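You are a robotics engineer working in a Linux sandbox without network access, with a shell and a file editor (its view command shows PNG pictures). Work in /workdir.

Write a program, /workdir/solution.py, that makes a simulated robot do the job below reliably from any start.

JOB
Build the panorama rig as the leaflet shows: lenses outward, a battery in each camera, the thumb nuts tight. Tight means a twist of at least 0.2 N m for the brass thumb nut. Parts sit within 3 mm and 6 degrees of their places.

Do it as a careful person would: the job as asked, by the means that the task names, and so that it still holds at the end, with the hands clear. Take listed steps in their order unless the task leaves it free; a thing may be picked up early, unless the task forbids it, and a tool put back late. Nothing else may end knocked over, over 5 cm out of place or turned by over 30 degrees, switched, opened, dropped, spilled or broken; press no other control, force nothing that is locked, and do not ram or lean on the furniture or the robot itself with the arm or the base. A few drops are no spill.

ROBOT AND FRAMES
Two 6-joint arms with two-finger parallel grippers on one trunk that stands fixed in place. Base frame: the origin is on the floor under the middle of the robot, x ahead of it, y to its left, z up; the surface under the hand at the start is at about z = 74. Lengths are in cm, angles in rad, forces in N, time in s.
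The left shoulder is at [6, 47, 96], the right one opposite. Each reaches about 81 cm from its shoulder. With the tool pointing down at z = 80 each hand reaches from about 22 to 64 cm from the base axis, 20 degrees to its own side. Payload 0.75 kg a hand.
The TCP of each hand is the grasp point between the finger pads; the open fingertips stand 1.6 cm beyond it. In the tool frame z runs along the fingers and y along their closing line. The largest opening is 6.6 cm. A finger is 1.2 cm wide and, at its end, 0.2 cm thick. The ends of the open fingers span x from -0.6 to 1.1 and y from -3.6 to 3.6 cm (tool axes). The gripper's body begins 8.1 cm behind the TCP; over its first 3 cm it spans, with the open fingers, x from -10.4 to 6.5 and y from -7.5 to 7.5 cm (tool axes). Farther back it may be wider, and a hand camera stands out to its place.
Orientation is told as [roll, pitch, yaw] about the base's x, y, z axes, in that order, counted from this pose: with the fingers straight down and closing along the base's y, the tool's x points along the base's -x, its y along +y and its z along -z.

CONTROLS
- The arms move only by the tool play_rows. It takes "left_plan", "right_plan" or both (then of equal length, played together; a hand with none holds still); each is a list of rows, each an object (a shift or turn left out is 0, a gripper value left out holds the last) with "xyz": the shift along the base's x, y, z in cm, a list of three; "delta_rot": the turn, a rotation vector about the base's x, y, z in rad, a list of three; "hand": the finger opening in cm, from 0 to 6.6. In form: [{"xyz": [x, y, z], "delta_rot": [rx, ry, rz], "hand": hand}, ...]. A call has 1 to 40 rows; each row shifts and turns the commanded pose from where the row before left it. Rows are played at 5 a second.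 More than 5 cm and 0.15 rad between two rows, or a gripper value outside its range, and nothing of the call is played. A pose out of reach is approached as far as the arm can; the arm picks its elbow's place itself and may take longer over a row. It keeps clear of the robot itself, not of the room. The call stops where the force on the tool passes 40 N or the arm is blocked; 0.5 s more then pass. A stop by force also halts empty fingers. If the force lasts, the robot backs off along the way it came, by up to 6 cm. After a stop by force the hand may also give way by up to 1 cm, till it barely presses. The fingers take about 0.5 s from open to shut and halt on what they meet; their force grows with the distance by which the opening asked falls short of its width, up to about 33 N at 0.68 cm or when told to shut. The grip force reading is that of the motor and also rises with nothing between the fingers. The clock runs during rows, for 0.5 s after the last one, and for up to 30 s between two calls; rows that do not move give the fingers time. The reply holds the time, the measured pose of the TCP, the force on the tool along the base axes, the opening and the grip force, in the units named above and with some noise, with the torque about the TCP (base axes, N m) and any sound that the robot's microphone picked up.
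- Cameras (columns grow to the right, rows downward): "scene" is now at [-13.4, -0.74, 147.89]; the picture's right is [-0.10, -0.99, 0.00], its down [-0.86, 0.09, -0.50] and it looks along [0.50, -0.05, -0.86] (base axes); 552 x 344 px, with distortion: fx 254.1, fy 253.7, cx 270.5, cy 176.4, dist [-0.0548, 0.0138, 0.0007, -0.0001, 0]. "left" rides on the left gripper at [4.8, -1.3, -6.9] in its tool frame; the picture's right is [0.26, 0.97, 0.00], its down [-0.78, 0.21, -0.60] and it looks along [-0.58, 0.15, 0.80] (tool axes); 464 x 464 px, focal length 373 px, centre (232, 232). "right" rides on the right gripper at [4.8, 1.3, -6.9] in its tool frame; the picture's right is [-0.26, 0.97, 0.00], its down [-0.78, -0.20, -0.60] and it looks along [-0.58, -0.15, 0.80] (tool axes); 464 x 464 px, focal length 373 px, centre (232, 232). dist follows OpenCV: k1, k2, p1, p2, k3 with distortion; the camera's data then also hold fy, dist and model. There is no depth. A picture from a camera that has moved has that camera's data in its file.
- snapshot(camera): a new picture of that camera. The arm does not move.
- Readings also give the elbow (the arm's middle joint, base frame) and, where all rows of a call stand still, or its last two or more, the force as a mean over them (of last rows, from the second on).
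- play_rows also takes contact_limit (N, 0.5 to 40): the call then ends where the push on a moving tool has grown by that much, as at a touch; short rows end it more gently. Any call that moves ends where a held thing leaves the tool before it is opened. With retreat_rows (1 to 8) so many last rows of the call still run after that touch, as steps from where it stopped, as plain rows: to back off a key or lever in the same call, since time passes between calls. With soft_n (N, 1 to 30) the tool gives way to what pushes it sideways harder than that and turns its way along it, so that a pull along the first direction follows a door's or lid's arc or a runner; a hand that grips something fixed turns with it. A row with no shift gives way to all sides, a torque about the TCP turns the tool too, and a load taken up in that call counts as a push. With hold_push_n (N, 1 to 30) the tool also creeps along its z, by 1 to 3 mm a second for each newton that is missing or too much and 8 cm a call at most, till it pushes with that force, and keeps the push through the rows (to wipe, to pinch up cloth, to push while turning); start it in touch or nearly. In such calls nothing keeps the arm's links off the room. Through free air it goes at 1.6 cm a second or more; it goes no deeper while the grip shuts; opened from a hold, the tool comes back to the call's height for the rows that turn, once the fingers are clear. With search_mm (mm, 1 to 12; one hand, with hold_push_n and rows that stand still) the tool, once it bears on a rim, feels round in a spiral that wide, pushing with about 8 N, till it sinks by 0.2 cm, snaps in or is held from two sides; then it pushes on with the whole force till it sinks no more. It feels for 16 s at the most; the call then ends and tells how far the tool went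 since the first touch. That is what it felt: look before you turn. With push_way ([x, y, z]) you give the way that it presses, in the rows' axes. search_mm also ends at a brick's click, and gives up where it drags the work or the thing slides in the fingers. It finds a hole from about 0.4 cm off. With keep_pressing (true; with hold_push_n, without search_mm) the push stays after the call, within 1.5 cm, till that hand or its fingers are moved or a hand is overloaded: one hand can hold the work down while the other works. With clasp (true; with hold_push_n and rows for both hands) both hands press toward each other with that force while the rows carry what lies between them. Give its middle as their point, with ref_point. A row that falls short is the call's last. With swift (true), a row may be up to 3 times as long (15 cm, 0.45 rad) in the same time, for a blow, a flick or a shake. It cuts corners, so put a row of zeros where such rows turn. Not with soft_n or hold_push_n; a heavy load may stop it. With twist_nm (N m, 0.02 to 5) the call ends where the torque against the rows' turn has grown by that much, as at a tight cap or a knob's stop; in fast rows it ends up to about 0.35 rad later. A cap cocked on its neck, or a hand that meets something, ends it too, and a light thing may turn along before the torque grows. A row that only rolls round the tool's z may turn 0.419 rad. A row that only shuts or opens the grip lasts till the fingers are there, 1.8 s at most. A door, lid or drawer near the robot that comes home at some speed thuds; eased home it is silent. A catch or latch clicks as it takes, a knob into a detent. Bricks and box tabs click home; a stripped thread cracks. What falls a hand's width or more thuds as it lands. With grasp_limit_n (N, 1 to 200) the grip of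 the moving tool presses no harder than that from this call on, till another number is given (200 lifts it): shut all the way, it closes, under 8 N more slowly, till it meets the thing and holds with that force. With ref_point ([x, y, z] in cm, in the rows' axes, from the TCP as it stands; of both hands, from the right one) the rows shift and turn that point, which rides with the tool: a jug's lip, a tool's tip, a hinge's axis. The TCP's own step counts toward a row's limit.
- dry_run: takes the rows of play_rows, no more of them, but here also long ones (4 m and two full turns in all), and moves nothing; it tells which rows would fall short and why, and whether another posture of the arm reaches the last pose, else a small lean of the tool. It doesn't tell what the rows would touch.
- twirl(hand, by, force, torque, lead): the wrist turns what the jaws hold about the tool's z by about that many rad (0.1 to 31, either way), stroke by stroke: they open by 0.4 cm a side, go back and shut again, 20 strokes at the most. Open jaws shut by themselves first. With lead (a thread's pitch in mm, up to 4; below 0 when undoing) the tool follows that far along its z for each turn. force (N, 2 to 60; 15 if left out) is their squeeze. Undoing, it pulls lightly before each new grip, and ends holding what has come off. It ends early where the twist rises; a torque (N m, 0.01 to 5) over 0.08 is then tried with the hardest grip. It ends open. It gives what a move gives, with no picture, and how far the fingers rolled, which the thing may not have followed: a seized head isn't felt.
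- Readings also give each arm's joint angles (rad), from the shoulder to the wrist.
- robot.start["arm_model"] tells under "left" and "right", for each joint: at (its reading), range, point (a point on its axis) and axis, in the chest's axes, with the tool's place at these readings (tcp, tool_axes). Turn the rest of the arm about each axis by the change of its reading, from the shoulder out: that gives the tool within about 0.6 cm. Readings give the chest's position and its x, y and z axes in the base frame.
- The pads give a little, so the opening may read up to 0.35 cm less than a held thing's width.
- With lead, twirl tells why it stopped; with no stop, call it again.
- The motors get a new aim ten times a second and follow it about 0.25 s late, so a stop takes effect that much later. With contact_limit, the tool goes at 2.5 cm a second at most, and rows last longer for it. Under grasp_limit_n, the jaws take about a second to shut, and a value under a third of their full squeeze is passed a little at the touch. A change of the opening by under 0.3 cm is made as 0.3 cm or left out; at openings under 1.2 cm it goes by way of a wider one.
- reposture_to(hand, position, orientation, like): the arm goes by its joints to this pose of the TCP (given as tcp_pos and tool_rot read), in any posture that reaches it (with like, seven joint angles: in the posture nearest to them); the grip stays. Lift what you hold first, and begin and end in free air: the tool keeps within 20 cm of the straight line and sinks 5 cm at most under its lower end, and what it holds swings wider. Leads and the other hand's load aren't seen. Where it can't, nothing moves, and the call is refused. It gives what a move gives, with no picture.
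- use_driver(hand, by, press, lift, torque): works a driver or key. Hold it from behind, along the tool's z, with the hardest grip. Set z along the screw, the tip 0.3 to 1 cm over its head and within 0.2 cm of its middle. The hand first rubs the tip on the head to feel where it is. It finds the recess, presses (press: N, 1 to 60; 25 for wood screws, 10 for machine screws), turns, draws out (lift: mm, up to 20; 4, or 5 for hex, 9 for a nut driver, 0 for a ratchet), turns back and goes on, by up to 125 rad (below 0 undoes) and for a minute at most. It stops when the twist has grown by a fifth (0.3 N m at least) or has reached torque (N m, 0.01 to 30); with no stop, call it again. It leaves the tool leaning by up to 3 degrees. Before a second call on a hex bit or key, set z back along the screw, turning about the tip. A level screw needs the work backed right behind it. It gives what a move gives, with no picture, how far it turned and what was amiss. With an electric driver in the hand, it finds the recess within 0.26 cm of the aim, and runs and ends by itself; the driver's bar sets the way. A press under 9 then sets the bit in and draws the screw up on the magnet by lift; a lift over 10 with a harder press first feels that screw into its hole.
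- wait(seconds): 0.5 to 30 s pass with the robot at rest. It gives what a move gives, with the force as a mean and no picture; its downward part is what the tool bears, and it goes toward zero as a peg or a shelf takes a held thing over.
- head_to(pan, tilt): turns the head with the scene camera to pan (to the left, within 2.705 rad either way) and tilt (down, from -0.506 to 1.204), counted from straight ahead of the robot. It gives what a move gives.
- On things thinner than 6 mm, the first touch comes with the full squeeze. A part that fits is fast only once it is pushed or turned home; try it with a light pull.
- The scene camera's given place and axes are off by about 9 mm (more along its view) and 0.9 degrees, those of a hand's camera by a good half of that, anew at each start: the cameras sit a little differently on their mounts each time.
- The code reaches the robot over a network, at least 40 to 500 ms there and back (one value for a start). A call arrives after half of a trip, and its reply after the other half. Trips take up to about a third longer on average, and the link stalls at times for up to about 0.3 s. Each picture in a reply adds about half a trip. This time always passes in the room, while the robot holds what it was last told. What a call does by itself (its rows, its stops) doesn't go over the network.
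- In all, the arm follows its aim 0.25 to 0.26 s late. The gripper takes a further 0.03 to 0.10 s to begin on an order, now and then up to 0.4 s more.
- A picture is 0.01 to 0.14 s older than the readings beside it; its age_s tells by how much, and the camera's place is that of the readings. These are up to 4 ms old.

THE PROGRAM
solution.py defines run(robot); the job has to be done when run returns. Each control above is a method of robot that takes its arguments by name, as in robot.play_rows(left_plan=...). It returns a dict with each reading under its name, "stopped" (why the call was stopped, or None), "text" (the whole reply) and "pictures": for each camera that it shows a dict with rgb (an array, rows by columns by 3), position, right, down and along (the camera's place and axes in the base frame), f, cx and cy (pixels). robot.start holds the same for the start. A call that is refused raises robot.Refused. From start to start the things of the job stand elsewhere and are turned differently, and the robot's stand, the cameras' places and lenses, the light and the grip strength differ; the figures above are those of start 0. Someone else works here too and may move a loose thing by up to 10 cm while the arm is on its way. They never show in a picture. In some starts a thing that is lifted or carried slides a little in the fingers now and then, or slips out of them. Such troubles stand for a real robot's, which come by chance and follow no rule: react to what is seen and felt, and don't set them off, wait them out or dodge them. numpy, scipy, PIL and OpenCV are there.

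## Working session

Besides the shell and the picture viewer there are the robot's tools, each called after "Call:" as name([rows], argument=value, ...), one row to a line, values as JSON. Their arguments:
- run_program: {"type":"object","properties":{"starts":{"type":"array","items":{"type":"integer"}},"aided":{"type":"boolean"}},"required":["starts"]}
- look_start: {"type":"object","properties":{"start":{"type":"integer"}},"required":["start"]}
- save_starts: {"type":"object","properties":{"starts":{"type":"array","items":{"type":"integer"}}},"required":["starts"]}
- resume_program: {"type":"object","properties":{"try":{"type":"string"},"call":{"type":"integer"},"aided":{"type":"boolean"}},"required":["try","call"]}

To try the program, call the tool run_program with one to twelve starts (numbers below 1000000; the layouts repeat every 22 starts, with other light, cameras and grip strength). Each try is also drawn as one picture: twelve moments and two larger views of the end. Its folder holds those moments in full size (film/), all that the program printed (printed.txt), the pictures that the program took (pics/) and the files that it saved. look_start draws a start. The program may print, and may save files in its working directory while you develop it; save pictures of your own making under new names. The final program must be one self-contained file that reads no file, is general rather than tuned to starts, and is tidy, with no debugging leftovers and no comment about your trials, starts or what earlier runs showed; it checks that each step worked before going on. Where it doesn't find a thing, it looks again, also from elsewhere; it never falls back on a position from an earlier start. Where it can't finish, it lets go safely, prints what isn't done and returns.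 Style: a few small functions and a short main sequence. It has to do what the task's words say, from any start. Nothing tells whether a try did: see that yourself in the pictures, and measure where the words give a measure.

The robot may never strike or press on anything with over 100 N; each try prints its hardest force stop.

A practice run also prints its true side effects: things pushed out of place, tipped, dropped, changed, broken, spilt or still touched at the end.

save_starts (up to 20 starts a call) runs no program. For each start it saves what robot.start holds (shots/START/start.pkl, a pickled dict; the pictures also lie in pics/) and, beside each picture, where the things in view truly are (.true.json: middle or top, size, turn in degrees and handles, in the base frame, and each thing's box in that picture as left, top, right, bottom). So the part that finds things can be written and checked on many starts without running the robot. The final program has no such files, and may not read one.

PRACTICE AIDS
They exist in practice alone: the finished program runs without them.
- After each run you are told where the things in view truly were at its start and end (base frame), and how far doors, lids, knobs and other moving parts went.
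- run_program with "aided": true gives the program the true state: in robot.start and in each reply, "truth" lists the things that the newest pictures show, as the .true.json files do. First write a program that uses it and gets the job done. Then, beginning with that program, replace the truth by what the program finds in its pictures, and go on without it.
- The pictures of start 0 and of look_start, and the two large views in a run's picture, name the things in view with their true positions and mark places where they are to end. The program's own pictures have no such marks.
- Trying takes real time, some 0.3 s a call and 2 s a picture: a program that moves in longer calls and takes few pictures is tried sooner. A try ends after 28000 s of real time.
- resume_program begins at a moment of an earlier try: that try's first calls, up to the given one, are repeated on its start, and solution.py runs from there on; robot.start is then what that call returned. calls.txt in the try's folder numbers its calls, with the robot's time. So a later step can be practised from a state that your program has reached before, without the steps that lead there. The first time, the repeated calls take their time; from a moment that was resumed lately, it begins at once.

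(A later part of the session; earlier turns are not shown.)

```bash
cd /workdir; wc -l src/*; cat src/i_job.py
```

```text
  144 src/a_geom.py
   76 src/b_edges.py
  143 src/c_shapes.py
  221 src/d_arm.py
  188 src/e_vision.py
  135 src/f_world.py
  144 src/g_plan.py
  357 src/h_skills.py
  316 src/i_job.py
 1724 total

# ---------------------------------------------------------------- the job

# For each kind, in the leaflet's order: its host, its seats there, the turns that sit alike, how far it goes in, and
# how far above its seat the fingers let it go. A nut's seat is where the thread begins.
Joint = namedtuple('Joint', 'host seats twins depth short')
JOINTS = {
    CAMERA: Joint(BASE, [pocket @ shift(Z * 4.3) for pocket in POCKETS], [UPRIGHT], 1.05, 0),
    BATTERY: Joint(CAMERA, [shift(Z * 2.4)], spins(2), 2.6, 1.1),
    TUBE: Joint(BASE, [post @ shift(Z * 4.625) for post in POSTS],
                [spin @ flip for spin in spins(8) for flip in (UPRIGHT, INVERTED)], 9.425, 1.6),
    PLATE: Joint(BASE, [level(0, 0, 8.375, PI / 6)], spins(3), 1.925, 0),
    NUT: Joint(BASE, [post @ shift(Z * 10.3) for post in POSTS], spins(8), 1.0, 0.1),
}
RIG_VIEWS = [(24, -2.4, 0.4, 0), (22, -1.3, 0, 0.25), (22, 0, 0, 0), (22, 1.3, 0, -0.25), (24, 2.4, 0.4, 0)]
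FIXED, SEATED = (0.2, 0.2, 0.12, 0.001, 0.001, 0.02), (0.15, 0.15, 0.6, 0.03, 0.03, 0.05)
NUT_GRIP, NUT_OPENING = DOWN @ shift([-0.15, 0, -1.15]), 4.0
LEAD, BEARING, TIGHT = 0.1 / (2 * PI), 0.15, 0.23  # the thread's cm per rad; twists in N m


def choose_site(bench):
    """Where on the mat the right hand reaches all of the base from straight above, with the least in the way."""
    room, reach = bench.relief(bench.base, *bench.clutter()).room(), away(bench.right.shoulder)
    cost = np.maximum(reach - 47, 0) ** 2 / 2 - 0.3 * np.minimum(room, 13) + np.maximum(24 - away(HANDOVER), 0)
    cost += 99 * (room < 10.6) + 99 * ~inside(bench.mat.pose, 8 - MAT_HALF, MAT_HALF - 8)
    for thing in bench.clutter():
        cost += np.interp(Relief(bench.mat, [thing]).room(), (10.5, 10.6, 14), (2, 1, 0))
    place = PLACES[cheapest(cost)]
    return level(*place, MAT_TOP, np.arctan2(*(bench.right.shoulder[:2] - place)[::-1]) - PI / 6)


def in_the_way(bench, thing):
    """Whether a thing lies on the site, or where the built rig would keep the hands from it."""
    rig, fixtures = Thing(RIG, bench.site), bench.others(bench.base, *bench.clutter())
    before, after = (pick_costs(bench.arms, GRIPS[thing.shape], thing, Relief(bench.mat, fixtures + more)).min()
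                     for more in ([], [rig]))
    return thing.gap_to(rig) < 1.2 or after > before + 1.5


def prepare_site(bench):
    """Clears the site and brings the base there."""
    bench.site = choose_site(bench)
    log('site',bench.site[:3,3],norm((bench.site[:3,3]-bench.right.shoulder)[:2])) #DEV
    for _ in range(20):
        near = [thing for thing in bench.clutter() if norm(thing.at - bench.site[:3, 3]) < 25 and not thing.times_parked]
        if any(bench.park(thing) for thing in near if in_the_way(bench, thing)):
            continue
        if norm(bench.base.at - bench.site[:3, 3]) < 2:
            return
        leg = bench.fetch([bench.base], [bench.site @ spin for spin in spins(3)])
        if leg:
            bench.put(leg.arm, leg.pose)
    raise Stuck('the base could not be brought within reach')


def free_seats(bench, shape):
    hosts = [bench.base] if JOINTS[shape].host is BASE else bench.all(JOINTS[shape].host, True)
    return [(host, seat) for host in hosts for seat in JOINTS[shape].seats
            if all(norm(thing.at - (host.pose @ seat)[:3, 3]) > 1.5 for thing in bench.all(shape, True))]


def install(bench, shape):
    """Fills every seat for a kind of part. What has fallen on the rig is taken off first."""
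    joint = JOINTS[shape]
    for _ in range(15 + 6 * KINDS[shape].count):
        mark_state(bench) #DEV
        seats = [(host, seat @ twin) for host, seat in free_seats(bench, shape) for twin in joint.twins]
        if not seats:
            return
        strays = [thing for thing in bench.clutter() if thing.gap_to(Thing(RIG, bench.base.pose)) < -1]
        if any(bench.park(thing) for thing in strays if thing.shape is not shape and thing.times_parked < 4):
            continue
        things = [thing for thing in strays if thing.shape is shape][:1] or bench.required(shape)
        leg = bench.fetch(things, [shift(Z * joint.short) @ host.pose @ seat for host, seat in seats], bench.right)
        if leg:
            insert(bench, leg, *seats[leg.goal])
    raise Stuck(f'a {shape.name} would not go into its place')


def insert(bench, leg, host, seat):
    """Puts the held thing into a seat. If it won't go in, or shifts too much in the fingers, it is set down again."""
    thing, arm, joint = leg.thing, leg.arm, JOINTS[leg.thing.shape]
    for attempt in range(4):
        if not bench.carry(arm, shift(Z * (joint.depth + HOVER)) @ host.pose @ seat):
            return
        hold, view = arm.hold, bench.regard(arm)
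        if view is None or not alike(hold, arm.hold, *((0.7, 0.15) if attempt else (2.5, 0.3))):
            break
        bench.refit(host, view, FIXED, 0, least=0.4)
        if (not alike(inv(leg.grip.pose), arm.hold, 0.5, 0.08)
                and np.isinf(bench.release_costs(arm, [shift(Z * joint.short) @ host.pose @ seat])[0])):
            break
        if enter(arm, host.pose @ seat, joint, feel=attempt > 0):
            bench.let_go(arm)
            check_seated(bench, thing, host, seat)
            return
        if not bench.holding(arm):
            return
    log('GAVE UP',thing.shape.name) #DEV
    bench.put(arm)


def enter(arm, home, joint, feel):
    """Lowers the load into its seat, feeling for the mouth if asked to. Returns whether it went in."""
    lowest = apply(rot_only(home), arm.load.shape.points)[:, 2].min()
    tip = apply(arm.hold @ inv(home), home[:3, 3] + Z * lowest)
    ready, way = shift(Z * (joint.depth + 0.4)) @ home @ inv(arm.hold), joint.depth - joint.short

    def sunk():
        return apply(ready, tip)[2] - 0.4 - apply(arm.tool, tip)[2]

    def note(tag): log('   ',tag,'mm',(apply(arm.tool,tip)-apply(ready,tip)+Z*.4)*10,'rot',np.degrees(rotvec(arm.tool@inv(ready))),'F',arm.reply['right_ft_force'],(arm.reply['stopped'] or '')[25:110]) #DEV
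    if not arm.line(ready, 1.0):
        return False
    arm.settle(ready, tip, 0.12, 5)
    note('ready') #DEV
    arm.line(shift(-Z * 1.4) @ ready, 0.4, start=ready, learn=False)
    note('peck') #DEV
    if sunk() < 0.55 and feel:
        arm.play([], rest=3, hold_push_n=6, search_mm=4, push_way=[0, 0, -1])
        arm.lose_aim()
        note('search') #DEV
    reached = 1.0
    for depth in sorted({min(2.0, way), way}):
        if sunk() < reached - 0.45:
            return False
        if sunk() < depth + 0.1:
            arm.sink(depth + 0.2 - sunk())
            note('down') #DEV
        reached = depth
    return sunk() > min(way - 0.45, 0.6 * way)


def seated(bench, thing, home, views):
    """Whether the views show a thing in its seat."""
    fit = Fit(thing.shape, home, views, bench.others(thing), (8, 5, 3, 2, 2), SEATED)
    log('  seated',thing.shape.name,'%.2f'%fit.support,fit.count,(fit.pose-home)[:3,3],np.degrees(rotvec(fit.pose@inv(home)))); views and show(views[len(views)//2],[(thing.shape,fit.pose)],bench.others(thing)) #DEV
    return fit.support > 0.4 and alike(fit.pose, home, 0.45, 0.1)


def check_seated(bench, thing, host, seat):
    """A thing counts as fitted once it is seen in its seat."""
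    arm, thing.pose = bench.right, host.pose @ seat
    view = arm.snap()
    if seated(bench, thing, thing.pose, [view]) or seated(bench, thing, thing.pose, bench.views_of(arm, thing.at, CLOSE_VIEWS)):
        thing.host = host
    elif not bench.refit(thing, view, SEATED, 0):
        bench.lose(thing)
    if not thing.host: log('NOT SEATED') #DEV


def inspect(bench):
    """Looks at the open rig from round about. Just what is then seen in its seat counts as fitted."""
    views = bench.views_of(bench.right, bench.base.at + Z * 6, RIG_VIEWS)
    for shape in CAMERA, BATTERY, TUBE:
        for thing in bench.all(shape, True):
            if not seated(bench, thing, thing.pose, views):
                log('UNSEATED',shape.name,thing.at) #DEV
                bench.forget(thing)
        for host, seat in free_seats(bench, shape):
            home = host.pose @ seat
            there = [thing for thing in bench.all(shape) if norm(thing.at - home[:3, 3]) < 1.5]
            thing = there[0] if there else Thing(shape, home)
            if (there or bench.missing(shape)) and seated(bench, thing, home, views):
                log('ADOPTED',shape.name,thing.at) #DEV
                thing.pose, thing.host = home, host
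                bench.things += [] if there else [thing]
    bench.search(views)


def follow_rig(bench):
    """Finds the rig anew by its plate, since turning a nut shifts it."""
    plate = bench.all(PLATE, True)[0]
    views = bench.views_of(bench.right, plate.at, [(24, -1.5, 0, 0), (24, 0, 0, 0)])
    guesses = [plate.pose] + [pose for _, pose in hunt(views, PLATE, UPRIGHT, plate.at[2], 0.48, THIRD_CIRCLE, 1)]
    fit = max((identify(PLATE, guess, views, []) for guess in guesses), key=lambda fit: fit.support)
    log('rig %.2f'%fit.support,(fit.pose-plate.pose)[:3,3],np.degrees(rotvec(fit.pose@inv(plate.pose)))) #DEV
    if fit.support > 0.5:
        change = min((fit.pose @ spin @ inv(plate.pose) for spin in spins(3)), key=lambda T: abs(yaw_of(T)))
        base = change @ bench.base.pose
        bench.place(bench.base, level(*base[:2, 3], bench.base.at[2], yaw_of(base)))


def straddle(bench, nut, spin):
    """Brings the open fingers down round a nut, with the wrist at that spin. Returns whether they got there."""
    arm = bench.right
    if arm.adrift:
        arm.fix_aim()
    arm.sink(0, spin - arm.q[5])
    if not bench.refit(nut, arm.snap(), (0.3, 0.3, 0.2, 0.02, 0.02, 0.01), 50, least=0.4):
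        return False
    goal = shift(nut.at) @ turn(Z * yaw_of(arm.tool @ DOWN)) @ NUT_GRIP
    if not arm.line(goal, 1.0):
        return False
    arm.settle(goal, Z, 0.12, 5)
    return arm.relax()


def stroke(bench, nut, spin, steps, squeeze=200, until=np.inf):
    """Grips a nut, turns it by some steps or till the wrist's twist passes `until`, and lets go.

    Returns the twists after each step, if the nut was gripped.
    """
    arm, twists = bench.right, []
    if not straddle(bench, nut, spin):
        return twists
    arm.jaws(0, grasp_limit_n=squeeze)
    gripped = 2.25 < arm.opening < 2.8 and apply(arm.tool, Z)[2] > nut.at[2] - 0.6
    log('    grip',(apply(arm.tool,Z)-nut.at)*10,arm.opening,arm.reply['right_grip_force'],'Fz',arm.reply['right_ft_force'][2],'h %.2f'%(nut.at[2]-bench.base.at[2])) #DEV
    for step in steps * bool(gripped):
        if not arm.sink(LEAD * step, step, rest=0):
            break
        twists.append(arm.twist())
        if twists[-1] > until:
            break
    log('    twists',np.array(twists),(apply(arm.tool,Z)-nut.at)*10,'Fz',arm.reply['right_ft_force'][2],peek(bench,nut)) #DEV
    arm.relax()
    arm.jaws(NUT_OPENING)
    arm.line(shift(Z * 2) @ arm.tool)
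    return twists


def tighten(bench, nut):
    """Runs a nut down, in whole strokes while it is surely free and then in steps till it bears, and wrenches it tight."""
    arm = bench.right
    above = arm.joints_for(shift(nut.at + Z * 2.5) @ NUT_GRIP)
    if not bench.travel(arm, arm.tool_at(np.r_[above[:5], -2.7]), NUT_OPENING):
        return False
    idle = np.mean([arm.twist() for _ in range(4) if arm.sink(0, 0.28, rest=0)] or 0)
    log('    idle',idle) #DEV
    while nut.strokes < 5 and nut.at[2] > bench.base.at[2] + 9.95:
        if not stroke(bench, nut, -2.75, [5.5], squeeze=8):
            return False
        nut.strokes += 1
    for _ in range(5):
        twists = stroke(bench, nut, -2.75, [0.28] * 19, until=idle + BEARING)
        if not twists:
            return False
        if twists[-1] > idle + BEARING and wrench(bench, nut, idle):
            return True
    return False


def wrench(bench, nut, idle):
    """Turns a nut that bears with the hardest grip, till the pads slip. Returns whether it took a tight nut's twist."""
    peaks = []
    for spin in (-0.4, -0.2, -0.55, -0.3):
        peaks.append(max(stroke(bench, nut, spin, [0.1] * 8), default=0) - idle)
        log('    peaks',np.array(peaks)) #DEV
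        if peaks[-1] < BEARING / 2 or (len(peaks) > 1 and max(peaks) > TIGHT):
            break
    return max(peaks) > TIGHT


def tighten_nuts(bench):
    for _ in range(8):
        nut = next((nut for nut in bench.all(NUT, True) if not nut.tight), None)
        if nut is None:
            return
        follow_rig(bench)
        mark_state(bench) #DEV
        nut.tight = tighten(bench, nut)
        bench.let_go(bench.right, NUT_OPENING)
        if not nut.tight and not seated(bench, nut, nut.pose, bench.views_of(bench.right, nut.at, CLOSE_VIEWS)):
            bench.lose(nut)
            install(bench, NUT)
    raise Stuck('a nut would not come tight')


def undone(bench):
    """What is left to do, in words."""
    counts = [(KINDS[shape].count - len(bench.all(shape, True)), f'{shape.name}(s) to fit') for shape in JOINTS]
    counts.append((KINDS[NUT].count - sum(nut.tight for nut in bench.all(NUT, True)), 'nut(s) to tighten'))
    return ', '.join(f'{count} {what}' for count, what in counts if count)


def build(bench):
    """Fits the parts in the leaflet's order; till the plate covers them, all are checked after each kind."""
    if not bench.all(CAMERA, True):
        prepare_site(bench)
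    for _ in range(12):
        shape = next((shape for shape in JOINTS if free_seats(bench, shape)), None)
        if shape is None:
            return
        install(bench, shape)
        if not bench.all(PLATE, True):
            inspect(bench)
    raise Stuck('the parts would not stay in their places')


def start_over(bench):
    """After a setback: takes the hands clear and finds all loose things anew."""
    bench.withdraw()
    for thing in bench.clutter():
        bench.forget(thing)
    if bench.all(CAMERA, True) and not bench.all(PLATE, True):
        inspect(bench)
    bench.search()


def run(robot):
    robot=Counted(robot) #DEV
    bench = Bench(robot)
    for _ in range(3):
        try:
            start_over(bench) if bench.mat else bench.survey()
            mark_state(bench) #DEV
            build(bench)
            tighten_nuts(bench)
            break
        except (Stuck, robot.Refused) as trouble:
            log('SETBACK',trouble) #DEV
            print(f'Setback: {trouble}')
    bench.withdraw()
    print(f'Not done: {undone(bench)}' if undone(bench) else 'The rig is built and its nuts are tight.')
    log('END',undone(bench)) #DEV
```

```bash
cd /workdir; cat src/h_skills.py
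```

```text
# ---------------------------------------------------------------- the bench: moving, looking, picking and putting

HOMES = {'left': level(30, 38, 100) @ DOWN, 'right': level(30, -38, 100) @ DOWN}
OVERVIEW = {'right': [(37, -46), (60, -46), (59, -19), (35, -16)], 'left': [(35, 32), (60, 33), (62, 10), (36, 8)]}
# Ways to look at a place: the distance, and the tool's spin, lean and sway.
BASE_VIEWS = [(22, -2.5, 0.6, 0), (26, -1.5, 0, 0.35), (24, -1.5, 0.3, -0.3), (28, 0, -0.2, 0), (24, 1.5, 0.3, 0.3),
              (26, 1.5, 0, -0.35), (22, 2.5, 0.6, 0)]
CLOSE_VIEWS = [(28, -2.2, 0, 0), (19, -1.3, 0, 0), (19, 0, 0, 0), (19, 1.3, 0, 0), (28, 2.2, 0, 0)]
HANDOVER, HOVER = np.array([38.0, -2.0]), 2.8
# How a thing may lie otherwise than it was taken: slid and swung between the pads.
HELD = (0.4, 0.12, 0.4, 0.02, 0.12, 0.02)
SLIPS = [shift(PAD + (x, 0, z)) @ turn(Y * swing) @ shift(-PAD)
         for x, z, swing in itertools.product((-0.5, 0, 0.5), np.arange(-0.5, 2.1, 0.5), np.linspace(-0.4, 0.4, 5))]
STABLE = {BASE: [], CAMERA: [UPRIGHT, inv(FLAT), SIDEWAYS, inv(SIDEWAYS)], BATTERY: [UPRIGHT, FLAT, SIDEWAYS],
          TUBE: [UPRIGHT], PLATE: [UPRIGHT], NUT: [UPRIGHT, SIDEWAYS]}


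class Stuck(Exception):
    pass


class Bench:
    """Both arms, and what is known to stand on the table."""

    def __init__(self, robot):
        self.left, self.right = self.arms = [Arm(robot, side) for side in SHOULDERS]
        self.mat, self.table, self.site, self.things = None, None, None, []

    def others(self, *skipped):
        return [thing for thing in self.things if thing not in skipped]

    def all(self, shape, fitted=False):
        return [thing for thing in self.things if thing.shape is shape and bool(thing.host) == fitted]

    def clutter(self):
        return [thing for shape in (PLATE, CAMERA, BATTERY, NUT) for thing in self.all(shape)]

    def missing(self, shape):
        return KINDS[shape].count - sum(thing.shape is shape for thing in self.things)

    def required(self, shape):
        """The loose things of a kind, of which there has to be one."""
        if not self.all(shape):
            self.search()
        if not self.all(shape):
            raise Stuck(f'a {shape.name} was not found')
        return self.all(shape)

    @property
    def base(self):
        return self.required(BASE)[0]

    def relief(self, *skipped):
        return Relief(self.mat, self.others(*skipped))

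    def send_home(self, arm):
        for _ in range(4):
            if alike(arm.tool, HOMES[arm.side], 5, PI):
                return
            self.fly(arm, HOMES[arm.side])
        raise Stuck(f'the {arm.side} arm could not get out of the way')

    def travel(self, arm, goal, opening=None, land=True):
        self.send_home(self.left if arm is self.right else self.right)
        return self.fly(arm, goal, opening, land)

    def fly(self, arm, goal, opening=None, land=True):
        """Up, across and down to the goal, no higher than the things on the way ask; higher after a stop."""
        end = arm.joints_for(goal)
        count = int(max(np.abs(end - arm.q).max() / 0.11, norm((goal - arm.tool)[:3, 3]) / 1.5)) + 2
        poses = np.array([arm.tool_at(q) for q in np.linspace(arm.q, end, count)])
        points = hand_points(max(arm.opening, opening or 0))
        if arm.load:
            points = np.vstack([points] + [apply(shift(Z * slid) @ arm.hold, arm.load.shape.points) for slid in (0, 1.2)])
        lowest = (poses[:, 2, :3] @ points.T).min(1) + poses[:, 2, 3]
        needs = 88 - lowest
        if self.mat:
            needs = np.maximum(self.relief(arm.load).depths(poses, points)[:, -1] + 0.6, MAT_TOP + 1.6 - lowest)
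        needs = np.max([np.r_[needs[1:], 0], needs, np.r_[0, needs[:-1]]], 0) + 2 * arm.adrift
        heights = np.minimum(np.maximum.accumulate(needs), np.maximum.accumulate(needs[::-1])[::-1])
        if heights[0] > 0.3 and not arm.rise(heights[0]):
            return False
        if arm.adrift:
            arm.fix_aim()
        if not arm.follow([arm.raised(T, h) for T, h in zip(poses, heights)][1:], opening=opening):
            return False
        descent = [arm.raised(goal, h) for h in np.arange(0, heights[-1], 1.5)[::-1]]
        return not land or heights[-1] < 0.1 or arm.follow(descent, 1.5)

    def views_of(self, arm, target, ways):
        goals = [arm.viewpoint(np.array(target), *way, 85 if self.mat else 91) for way in ways]
        return [arm.snap() for goal in goals if goal is not None and self.travel(arm, goal, WIDE, not self.mat)]

    def overview(self, arm, spins=(-1.9, 0, 1.9)):
        return [view for k, place in enumerate(OVERVIEW[arm.side])
                for view in self.views_of(arm, (*place, 76), [(32, spin, 0, 0) for spin in spins[::1 - 2 * (k % 2)]])]

    def survey(self):
        """Calibrates the arms on the base and finds everything on the table."""
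        views = self.overview(self.right)
        base = spot_base(views)
        if base is not None:
            views += self.views_of(self.right, base[:3, 3] + Z, BASE_VIEWS)
        views += self.overview(self.left)
        if base is None:
            base = spot_base(views + self.overview(self.right, (-1, 1)))
            if base is None:
                raise Stuck('the base was not found')
            views += self.views_of(self.right, base[:3, 3] + Z, BASE_VIEWS)
        views += self.views_of(self.left, base[:3, 3] + Z, BASE_VIEWS)
        for reach in (40, 0):
            sightings = [sight_base(view, base, (), reach, np.linspace(-0.12, 0.12, 7)) for view in views]
            if not any(sightings):
                raise Stuck('the base was not seen well enough')
            base = calibrate(self.arms, [sighting for sighting in sightings if sighting])
            for view in views:
                view.locate()
            near = nearest_views(views, base[:3, 3])
            base = max((base @ twin for twin in KINDS[BASE].twins), key=lambda T: Fit(BASE, T, near, (), (5, 3, 2)).merit)
        self.site, self.things = base, [Thing(BASE, base)]
        self.mat, leaflet, tray, stand = find_fixtures(views, self.base)
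        self.things += [leaflet, tray, stand] + [Thing(TUBE, stand.pose @ shift([0, y, 4.75])) for y in PEGS]
        self.table = inside(self.mat.pose, (-21, -61), (45, 61)) & ~inside(leaflet.pose, (0, -22), (40, 22))
        self.search(views)

    def find(self, views, inspected, lost):
        """Adds the missing things that the views show, and returns the places of doubtful ones."""
        doubtful = []
        for shape in filter(self.missing, KINDS):
            hints = [lost.pose] if lost and lost.shape is shape else []
            for fit in find_loose(shape, views, self.things, self.missing(shape), self.table, hints):
                thing = Thing(shape, fit.pose)
                seen_closely = any(norm((thing.at - place)[:2]) < 4 for place in inspected)
                if self.missing(shape) and thing.has_room(self.things):
                    if fit.support > (0.47 if seen_closely else KINDS[shape].sure):
                        self.things.append(thing)
                    elif not seen_closely:
                        doubtful.append(thing)
        return [thing.at for thing in doubtful if self.missing(thing.shape)]

    def search(self, views=(), lost=None):
        """Looks for what is missing: closely where a thing was lost and at doubtful finds, then all over the table."""
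        views, inspected, sweeps = list(views), [], [self.right, self.left]
        places = self.find(views, inspected, lost) if views else [lost.at] if lost else []
        while any(map(self.missing, KINDS)):
            place = places[0] if places else (lost or self.mat).at
            log('search',{s.name:self.missing(s) for s in KINDS if self.missing(s)},places[:3]) #DEV
            if places and len(inspected) < 7 - 2 * len(sweeps):
                inspected.append(place)
                arm = min(self.arms, key=lambda arm: norm(arm.shoulder - place))
                views += self.views_of(arm, (*place[:2], 76), CLOSE_VIEWS)
            elif sweeps:
                sweeps.sort(key=lambda arm: norm(arm.shoulder - place))
                views += self.overview(sweeps.pop(0), (-2.3, -0.8, 0.8, 2.3))
            else:
                return
            places = self.find(views, inspected, lost)

    def forget(self, thing):
        self.things.remove(thing)
        for part in [part for part in self.things if part.host is thing]:
            self.forget(part)

    def lose(self, thing):
        """Finds a thing anew, from all sides."""
        log('LOST',thing.shape.name,thing.at) #DEV
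        self.forget(thing)
        self.search(lost=thing)

    def refit(self, thing, view, spread=RESTING, reach=30, twins=(UPRIGHT,), least=0.5):
        """Corrects a thing's pose from one view, if that shows it."""
        others = self.others(thing)
        guesses = [thing.pose] + ([nudge([view], thing.shape, thing.pose, others, reach)] if reach else [])
        fit = best_fit(thing.shape, guesses, [view], others, (8, 5, 3, 2, 2), spread, favour=0.02)
        if len(twins) > 1:
            fit = best_fit(thing.shape, [fit.pose @ twin for twin in twins], [view], others, (5, 3, 2), spread, favour=0.12)
        log('  refit',thing.shape.name,'%.2f'%fit.support,fit.count,(fit.pose-thing.pose)[:3,3],np.degrees(rotvec(fit.pose@inv(thing.pose)))); show(view,[(thing.shape,fit.pose)],others) #DEV
        if fit.support > least:
            self.place(thing, fit.pose)
        return fit.support > least

    def place(self, thing, pose):
        """Takes note of a thing's pose; all that is fitted to it goes along."""
        for part in self.things:
            if part.host is thing:
                self.place(part, pose @ inv(thing.pose) @ part.pose)
        thing.pose = pose

    def holding(self, arm):
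        """Whether the load is still between the fingers; if it isn't, it is looked for."""
        thing = arm.load
        if arm.opening < arm.width - 0.45:
            arm.load = None
            self.lose(thing)
        return arm.load is not None

    def regard(self, arm):
        """Corrects how the load lies in the fingers. Returns the view, if it showed the load."""
        thing, view = arm.load, arm.snap()
        rough = [Fit(thing.shape, view.tool @ slip @ arm.hold, [view], (), (12, 8, 5, 3), HELD, view.tool) for slip in SLIPS]
        guesses = [view.tool @ arm.hold] + [fit.pose for fit in sorted(rough, key=lambda fit: -fit.merit)[:6]]
        fit = best_fit(thing.shape, guesses, [view], (), (8, 5, 3, 2, 2), HELD, view.tool, favour=0.06)
        log('  hold',thing.shape.name,'%.2f'%fit.support,fit.count,(inv(view.tool)@fit.pose-arm.hold)[:3,3],np.degrees(rotvec(inv(view.tool)@fit.pose@inv(arm.hold))),arm.opening); show(view,[(thing.shape,fit.pose)],[]) #DEV
        if fit.support < 0.4:
            return None
        thing.pose, arm.hold = fit.pose, inv(view.tool) @ fit.pose
        return view

    def pick(self, thing, arm, grip):
        """Looks at a thing from close by and takes it, unless it lies otherwise than was planned for."""
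        planned = thing.pose @ grip.pose
        if not self.travel(arm, planned @ shift(-Z * LOOK), grip.span + GAP):
            thing.failed_grips.append(grip)
            return False
        if not self.refit(thing, arm.snap(), twins=KINDS[thing.shape].twins):
            self.lose(thing)
            return False
        goal = thing.pose @ grip.pose
        if norm((goal - planned)[:3, 3]) > 0.7 or norm(rotvec(inv(planned) @ goal)) > 0.2:
            return False
        near = goal @ shift(-Z * 2.5)
        if arm.line(near):
            arm.settle(near, Z, 0.2, 3)
            if arm.line(goal, 1.0, start=near) and arm.settle(goal, Z, 0.25, 2):
                off = apply(inv(goal) @ arm.tool, PAD) - PAD
                arm.jaws(0, grasp_limit_n=200)
                log('  shut',thing.shape.name,arm.side,off,arm.opening,grip[1:],'lean %.0f'%np.degrees(np.arccos(-goal[2,2]))) #DEV
                if grip.width - 0.45 < arm.opening < grip.span + 0.3:
                    arm.load, arm.width, arm.hold = thing, grip.width, shift(-off * [1, 0, 1]) @ inv(grip.pose)
                    return True
        log('MISSED',thing.shape.name,apply(inv(goal) @ arm.tool, PAD) - PAD,arm.reply[arm.side+'_ft_force']) #DEV
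        thing.failed_grips.append(grip)
        self.let_go(arm, grip.span + GAP)
        return False

    def let_go(self, arm, opening=None):
        arm.load = None
        arm.jaws(opening or arm.opening + 0.1 + RELEASE)
        if not arm.line(arm.tool @ shift(-Z * LOOK), 1.5):
            arm.rise(LOOK)

    def carry(self, arm, pose):
        """Takes the load to a pose. Returns whether it is still held."""
        for _ in range(4):
            arrived = self.travel(arm, pose @ inv(arm.hold))
            if not arrived:
                arm.play([], rest=2)
            if not self.holding(arm) or arrived:
                return arm.load is not None
        raise Stuck(f'the {arm.load.shape.name} could not be carried')

    def release_costs(self, arm, poses, backs=(0, 0.5)):
        """The cost of letting the load go at each pose, held as it is; the fingers may be a little in the way."""
        grips = [Grip(inv(arm.hold) @ shift(-Z * back), arm.width, arm.opening, 5 * back) for back in backs]
        return grip_costs(arm, grips, poses, self.relief(arm.load), gap=RELEASE).min(1)

    def landing(self, arm):
        """A free place for the load: level if the hand can turn so, else as it hangs."""
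        thing = arm.load
        for attitude in levelled(thing.shape, thing.pose), thing.pose:
            poses = resting(thing.shape, self.spots(thing.shape, 2), [rot_only(attitude)], self.relief(thing))
            costs = self.release_costs(arm, poses, (0, 0.5, 1, 2))
            if np.isfinite(costs).any():
                return poses[costs.argmin()]
        raise Stuck(f'no place was found for the {thing.shape.name}')

    def put(self, arm, pose=None):
        """Sets the load down at a pose or on any free place, and sees how it stands; from all sides if in doubt."""
        thing, sure = arm.load, pose is not None
        for attempt in range(3):
            if pose is None or (attempt and np.isinf(self.release_costs(arm, [pose])[0])):
                pose = self.landing(arm)
                log('  landing',pose[:3,3]) #DEV
            if not self.carry(arm, shift(Z * HOVER) @ pose):
                return
            hold = arm.hold
            sure &= self.regard(arm) is not None
            if alike(hold, arm.hold, 1.0, 0.08):
                break
        goal = pose @ inv(arm.hold)
        if arm.line(shift(Z * 0.7) @ goal, 1.0):
            arm.line(shift(Z * -0.3) @ goal, 0.5, learn=False)
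        log('  down',(thing.pose-pose)[:3,3]) #DEV
        sure &= alike(thing.pose, pose, 1.2, 0.15)
        self.let_go(arm)
        thing.pose = shift((thing.at - pose[:3, 3]) * [1, 1, 0]) @ pose
        if not (sure and self.refit(thing, arm.snap())):
            self.lose(thing)

    def spots(self, shape, handovers=0):
        """Free flat places for a thing: a handy one for each arm, and some that both arms reach."""
        relief, foot = self.relief(), shape.size - (shape is CAMERA)
        room, (left, right) = relief.room(), (away(arm.shoulder) for arm in self.arms)
        on_mat = inside(self.mat.pose, min(foot, 3) - MAT_HALF, MAT_HALF - min(foot, 3))
        free = on_mat | ~inside(self.mat.pose, -MAT_HALF - foot - 1.5, MAT_HALF + foot + 1.5)
        free &= inside(self.mat.pose, (-14, -53), (40, 53)) & (room > foot + 1) & (away(self.site[:, 3]) > foot + 10.5)
        crowding = 2 * ~on_mat - 1.5 * np.minimum(room, foot + 5)
        hindrance = 2 * np.maximum(19 - away(self.site[:, 3]), 0) + np.maximum(foot + 9 - away(HANDOVER), 0)
        wishes = [hindrance + (right - 44) ** 2 / 15, hindrance + (left - 47) ** 2 / 15]
        spots = []
        for wish in wishes + [left + 5 * np.maximum(right - 56, 0)] * handovers:
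            cell = cheapest(np.where(free, wish + crowding, np.inf))
            spots += [np.r_[PLACES[cell], relief.floor[cell]]] if free[cell] else []
            free &= away(PLACES[cell]) > 3.5
        return spots

    def park(self, thing):
        """Takes a thing by any grip to a handy place, lying as it does. Returns whether there was a way to try."""
        grips, relief = GRIPS[thing.shape] + rough_grips(thing), self.relief(thing)
        picks = pick_costs(self.arms, grips, thing, relief)
        few = np.argsort(picks.min(0))[:200]
        goals = resting(thing.shape, self.spots(thing.shape), [rot_only(thing.pose)], relief)
        leg = route(self.arms, [grips[k] for k in few], [(thing, picks[:, few])], [], goals, relief) if goals else None
        if leg: log('park',thing.shape.name,thing.at,leg.arm.side,'->',leg.pose[:3,3],leg.grip[1:]) #DEV
        if leg and self.pick(*leg[:3]):
            thing.times_parked += 1
            self.put(leg.arm, leg.pose)
        return leg is not None

    def make_way(self, things):
        """Parks one of some things that no good grip takes, or else a neighbour of theirs."""
        def gap(thing):
            return min(norm(thing.at - other.at) for other in things)

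        near = [thing for thing in self.clutter() if gap(thing) < 22 and thing.times_parked < 4]
        if not any(map(self.park, sorted(near, key=lambda thing: gap(thing) + 6 * thing.times_parked))):
            raise Stuck(f'no way was found to take a {things[0].shape.name}')

    def fetch(self, things, goals, fitter=None):
        """Does one leg of the way of one of the things to one of the goals.

        The last leg is returned, with the thing still in the hand.
        """
        shape, relief = things[0].shape, self.relief(*things[:len(things) == 1])
        starts = [(thing, pick_costs(self.arms, GRIPS[shape], thing, self.relief(thing))) for thing in things]
        stops = resting(shape, self.spots(shape, 3), STABLE[shape], self.relief())
        leg = route(self.arms, GRIPS[shape], starts, stops, goals, relief, fitter)
        if leg: log('leg',shape.name,leg.thing.at,leg.arm.side,'->',leg.pose[:3,3],leg.goal) #DEV
        if leg is None:
            self.make_way(things)
        elif self.pick(*leg[:3]):
            if leg.goal is not None:
                return leg
            self.put(leg.arm, leg.pose)
        return None

    def withdraw(self):
        """Sets down what is held and takes both hands clear."""
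        for arm in self.arms:
            try:
                if arm.load:
                    self.put(arm)
                self.send_home(arm)
            except (Stuck, arm.robot.Refused) as trouble:
                print(f'The {arm.side} hand could not withdraw: {trouble}')
```

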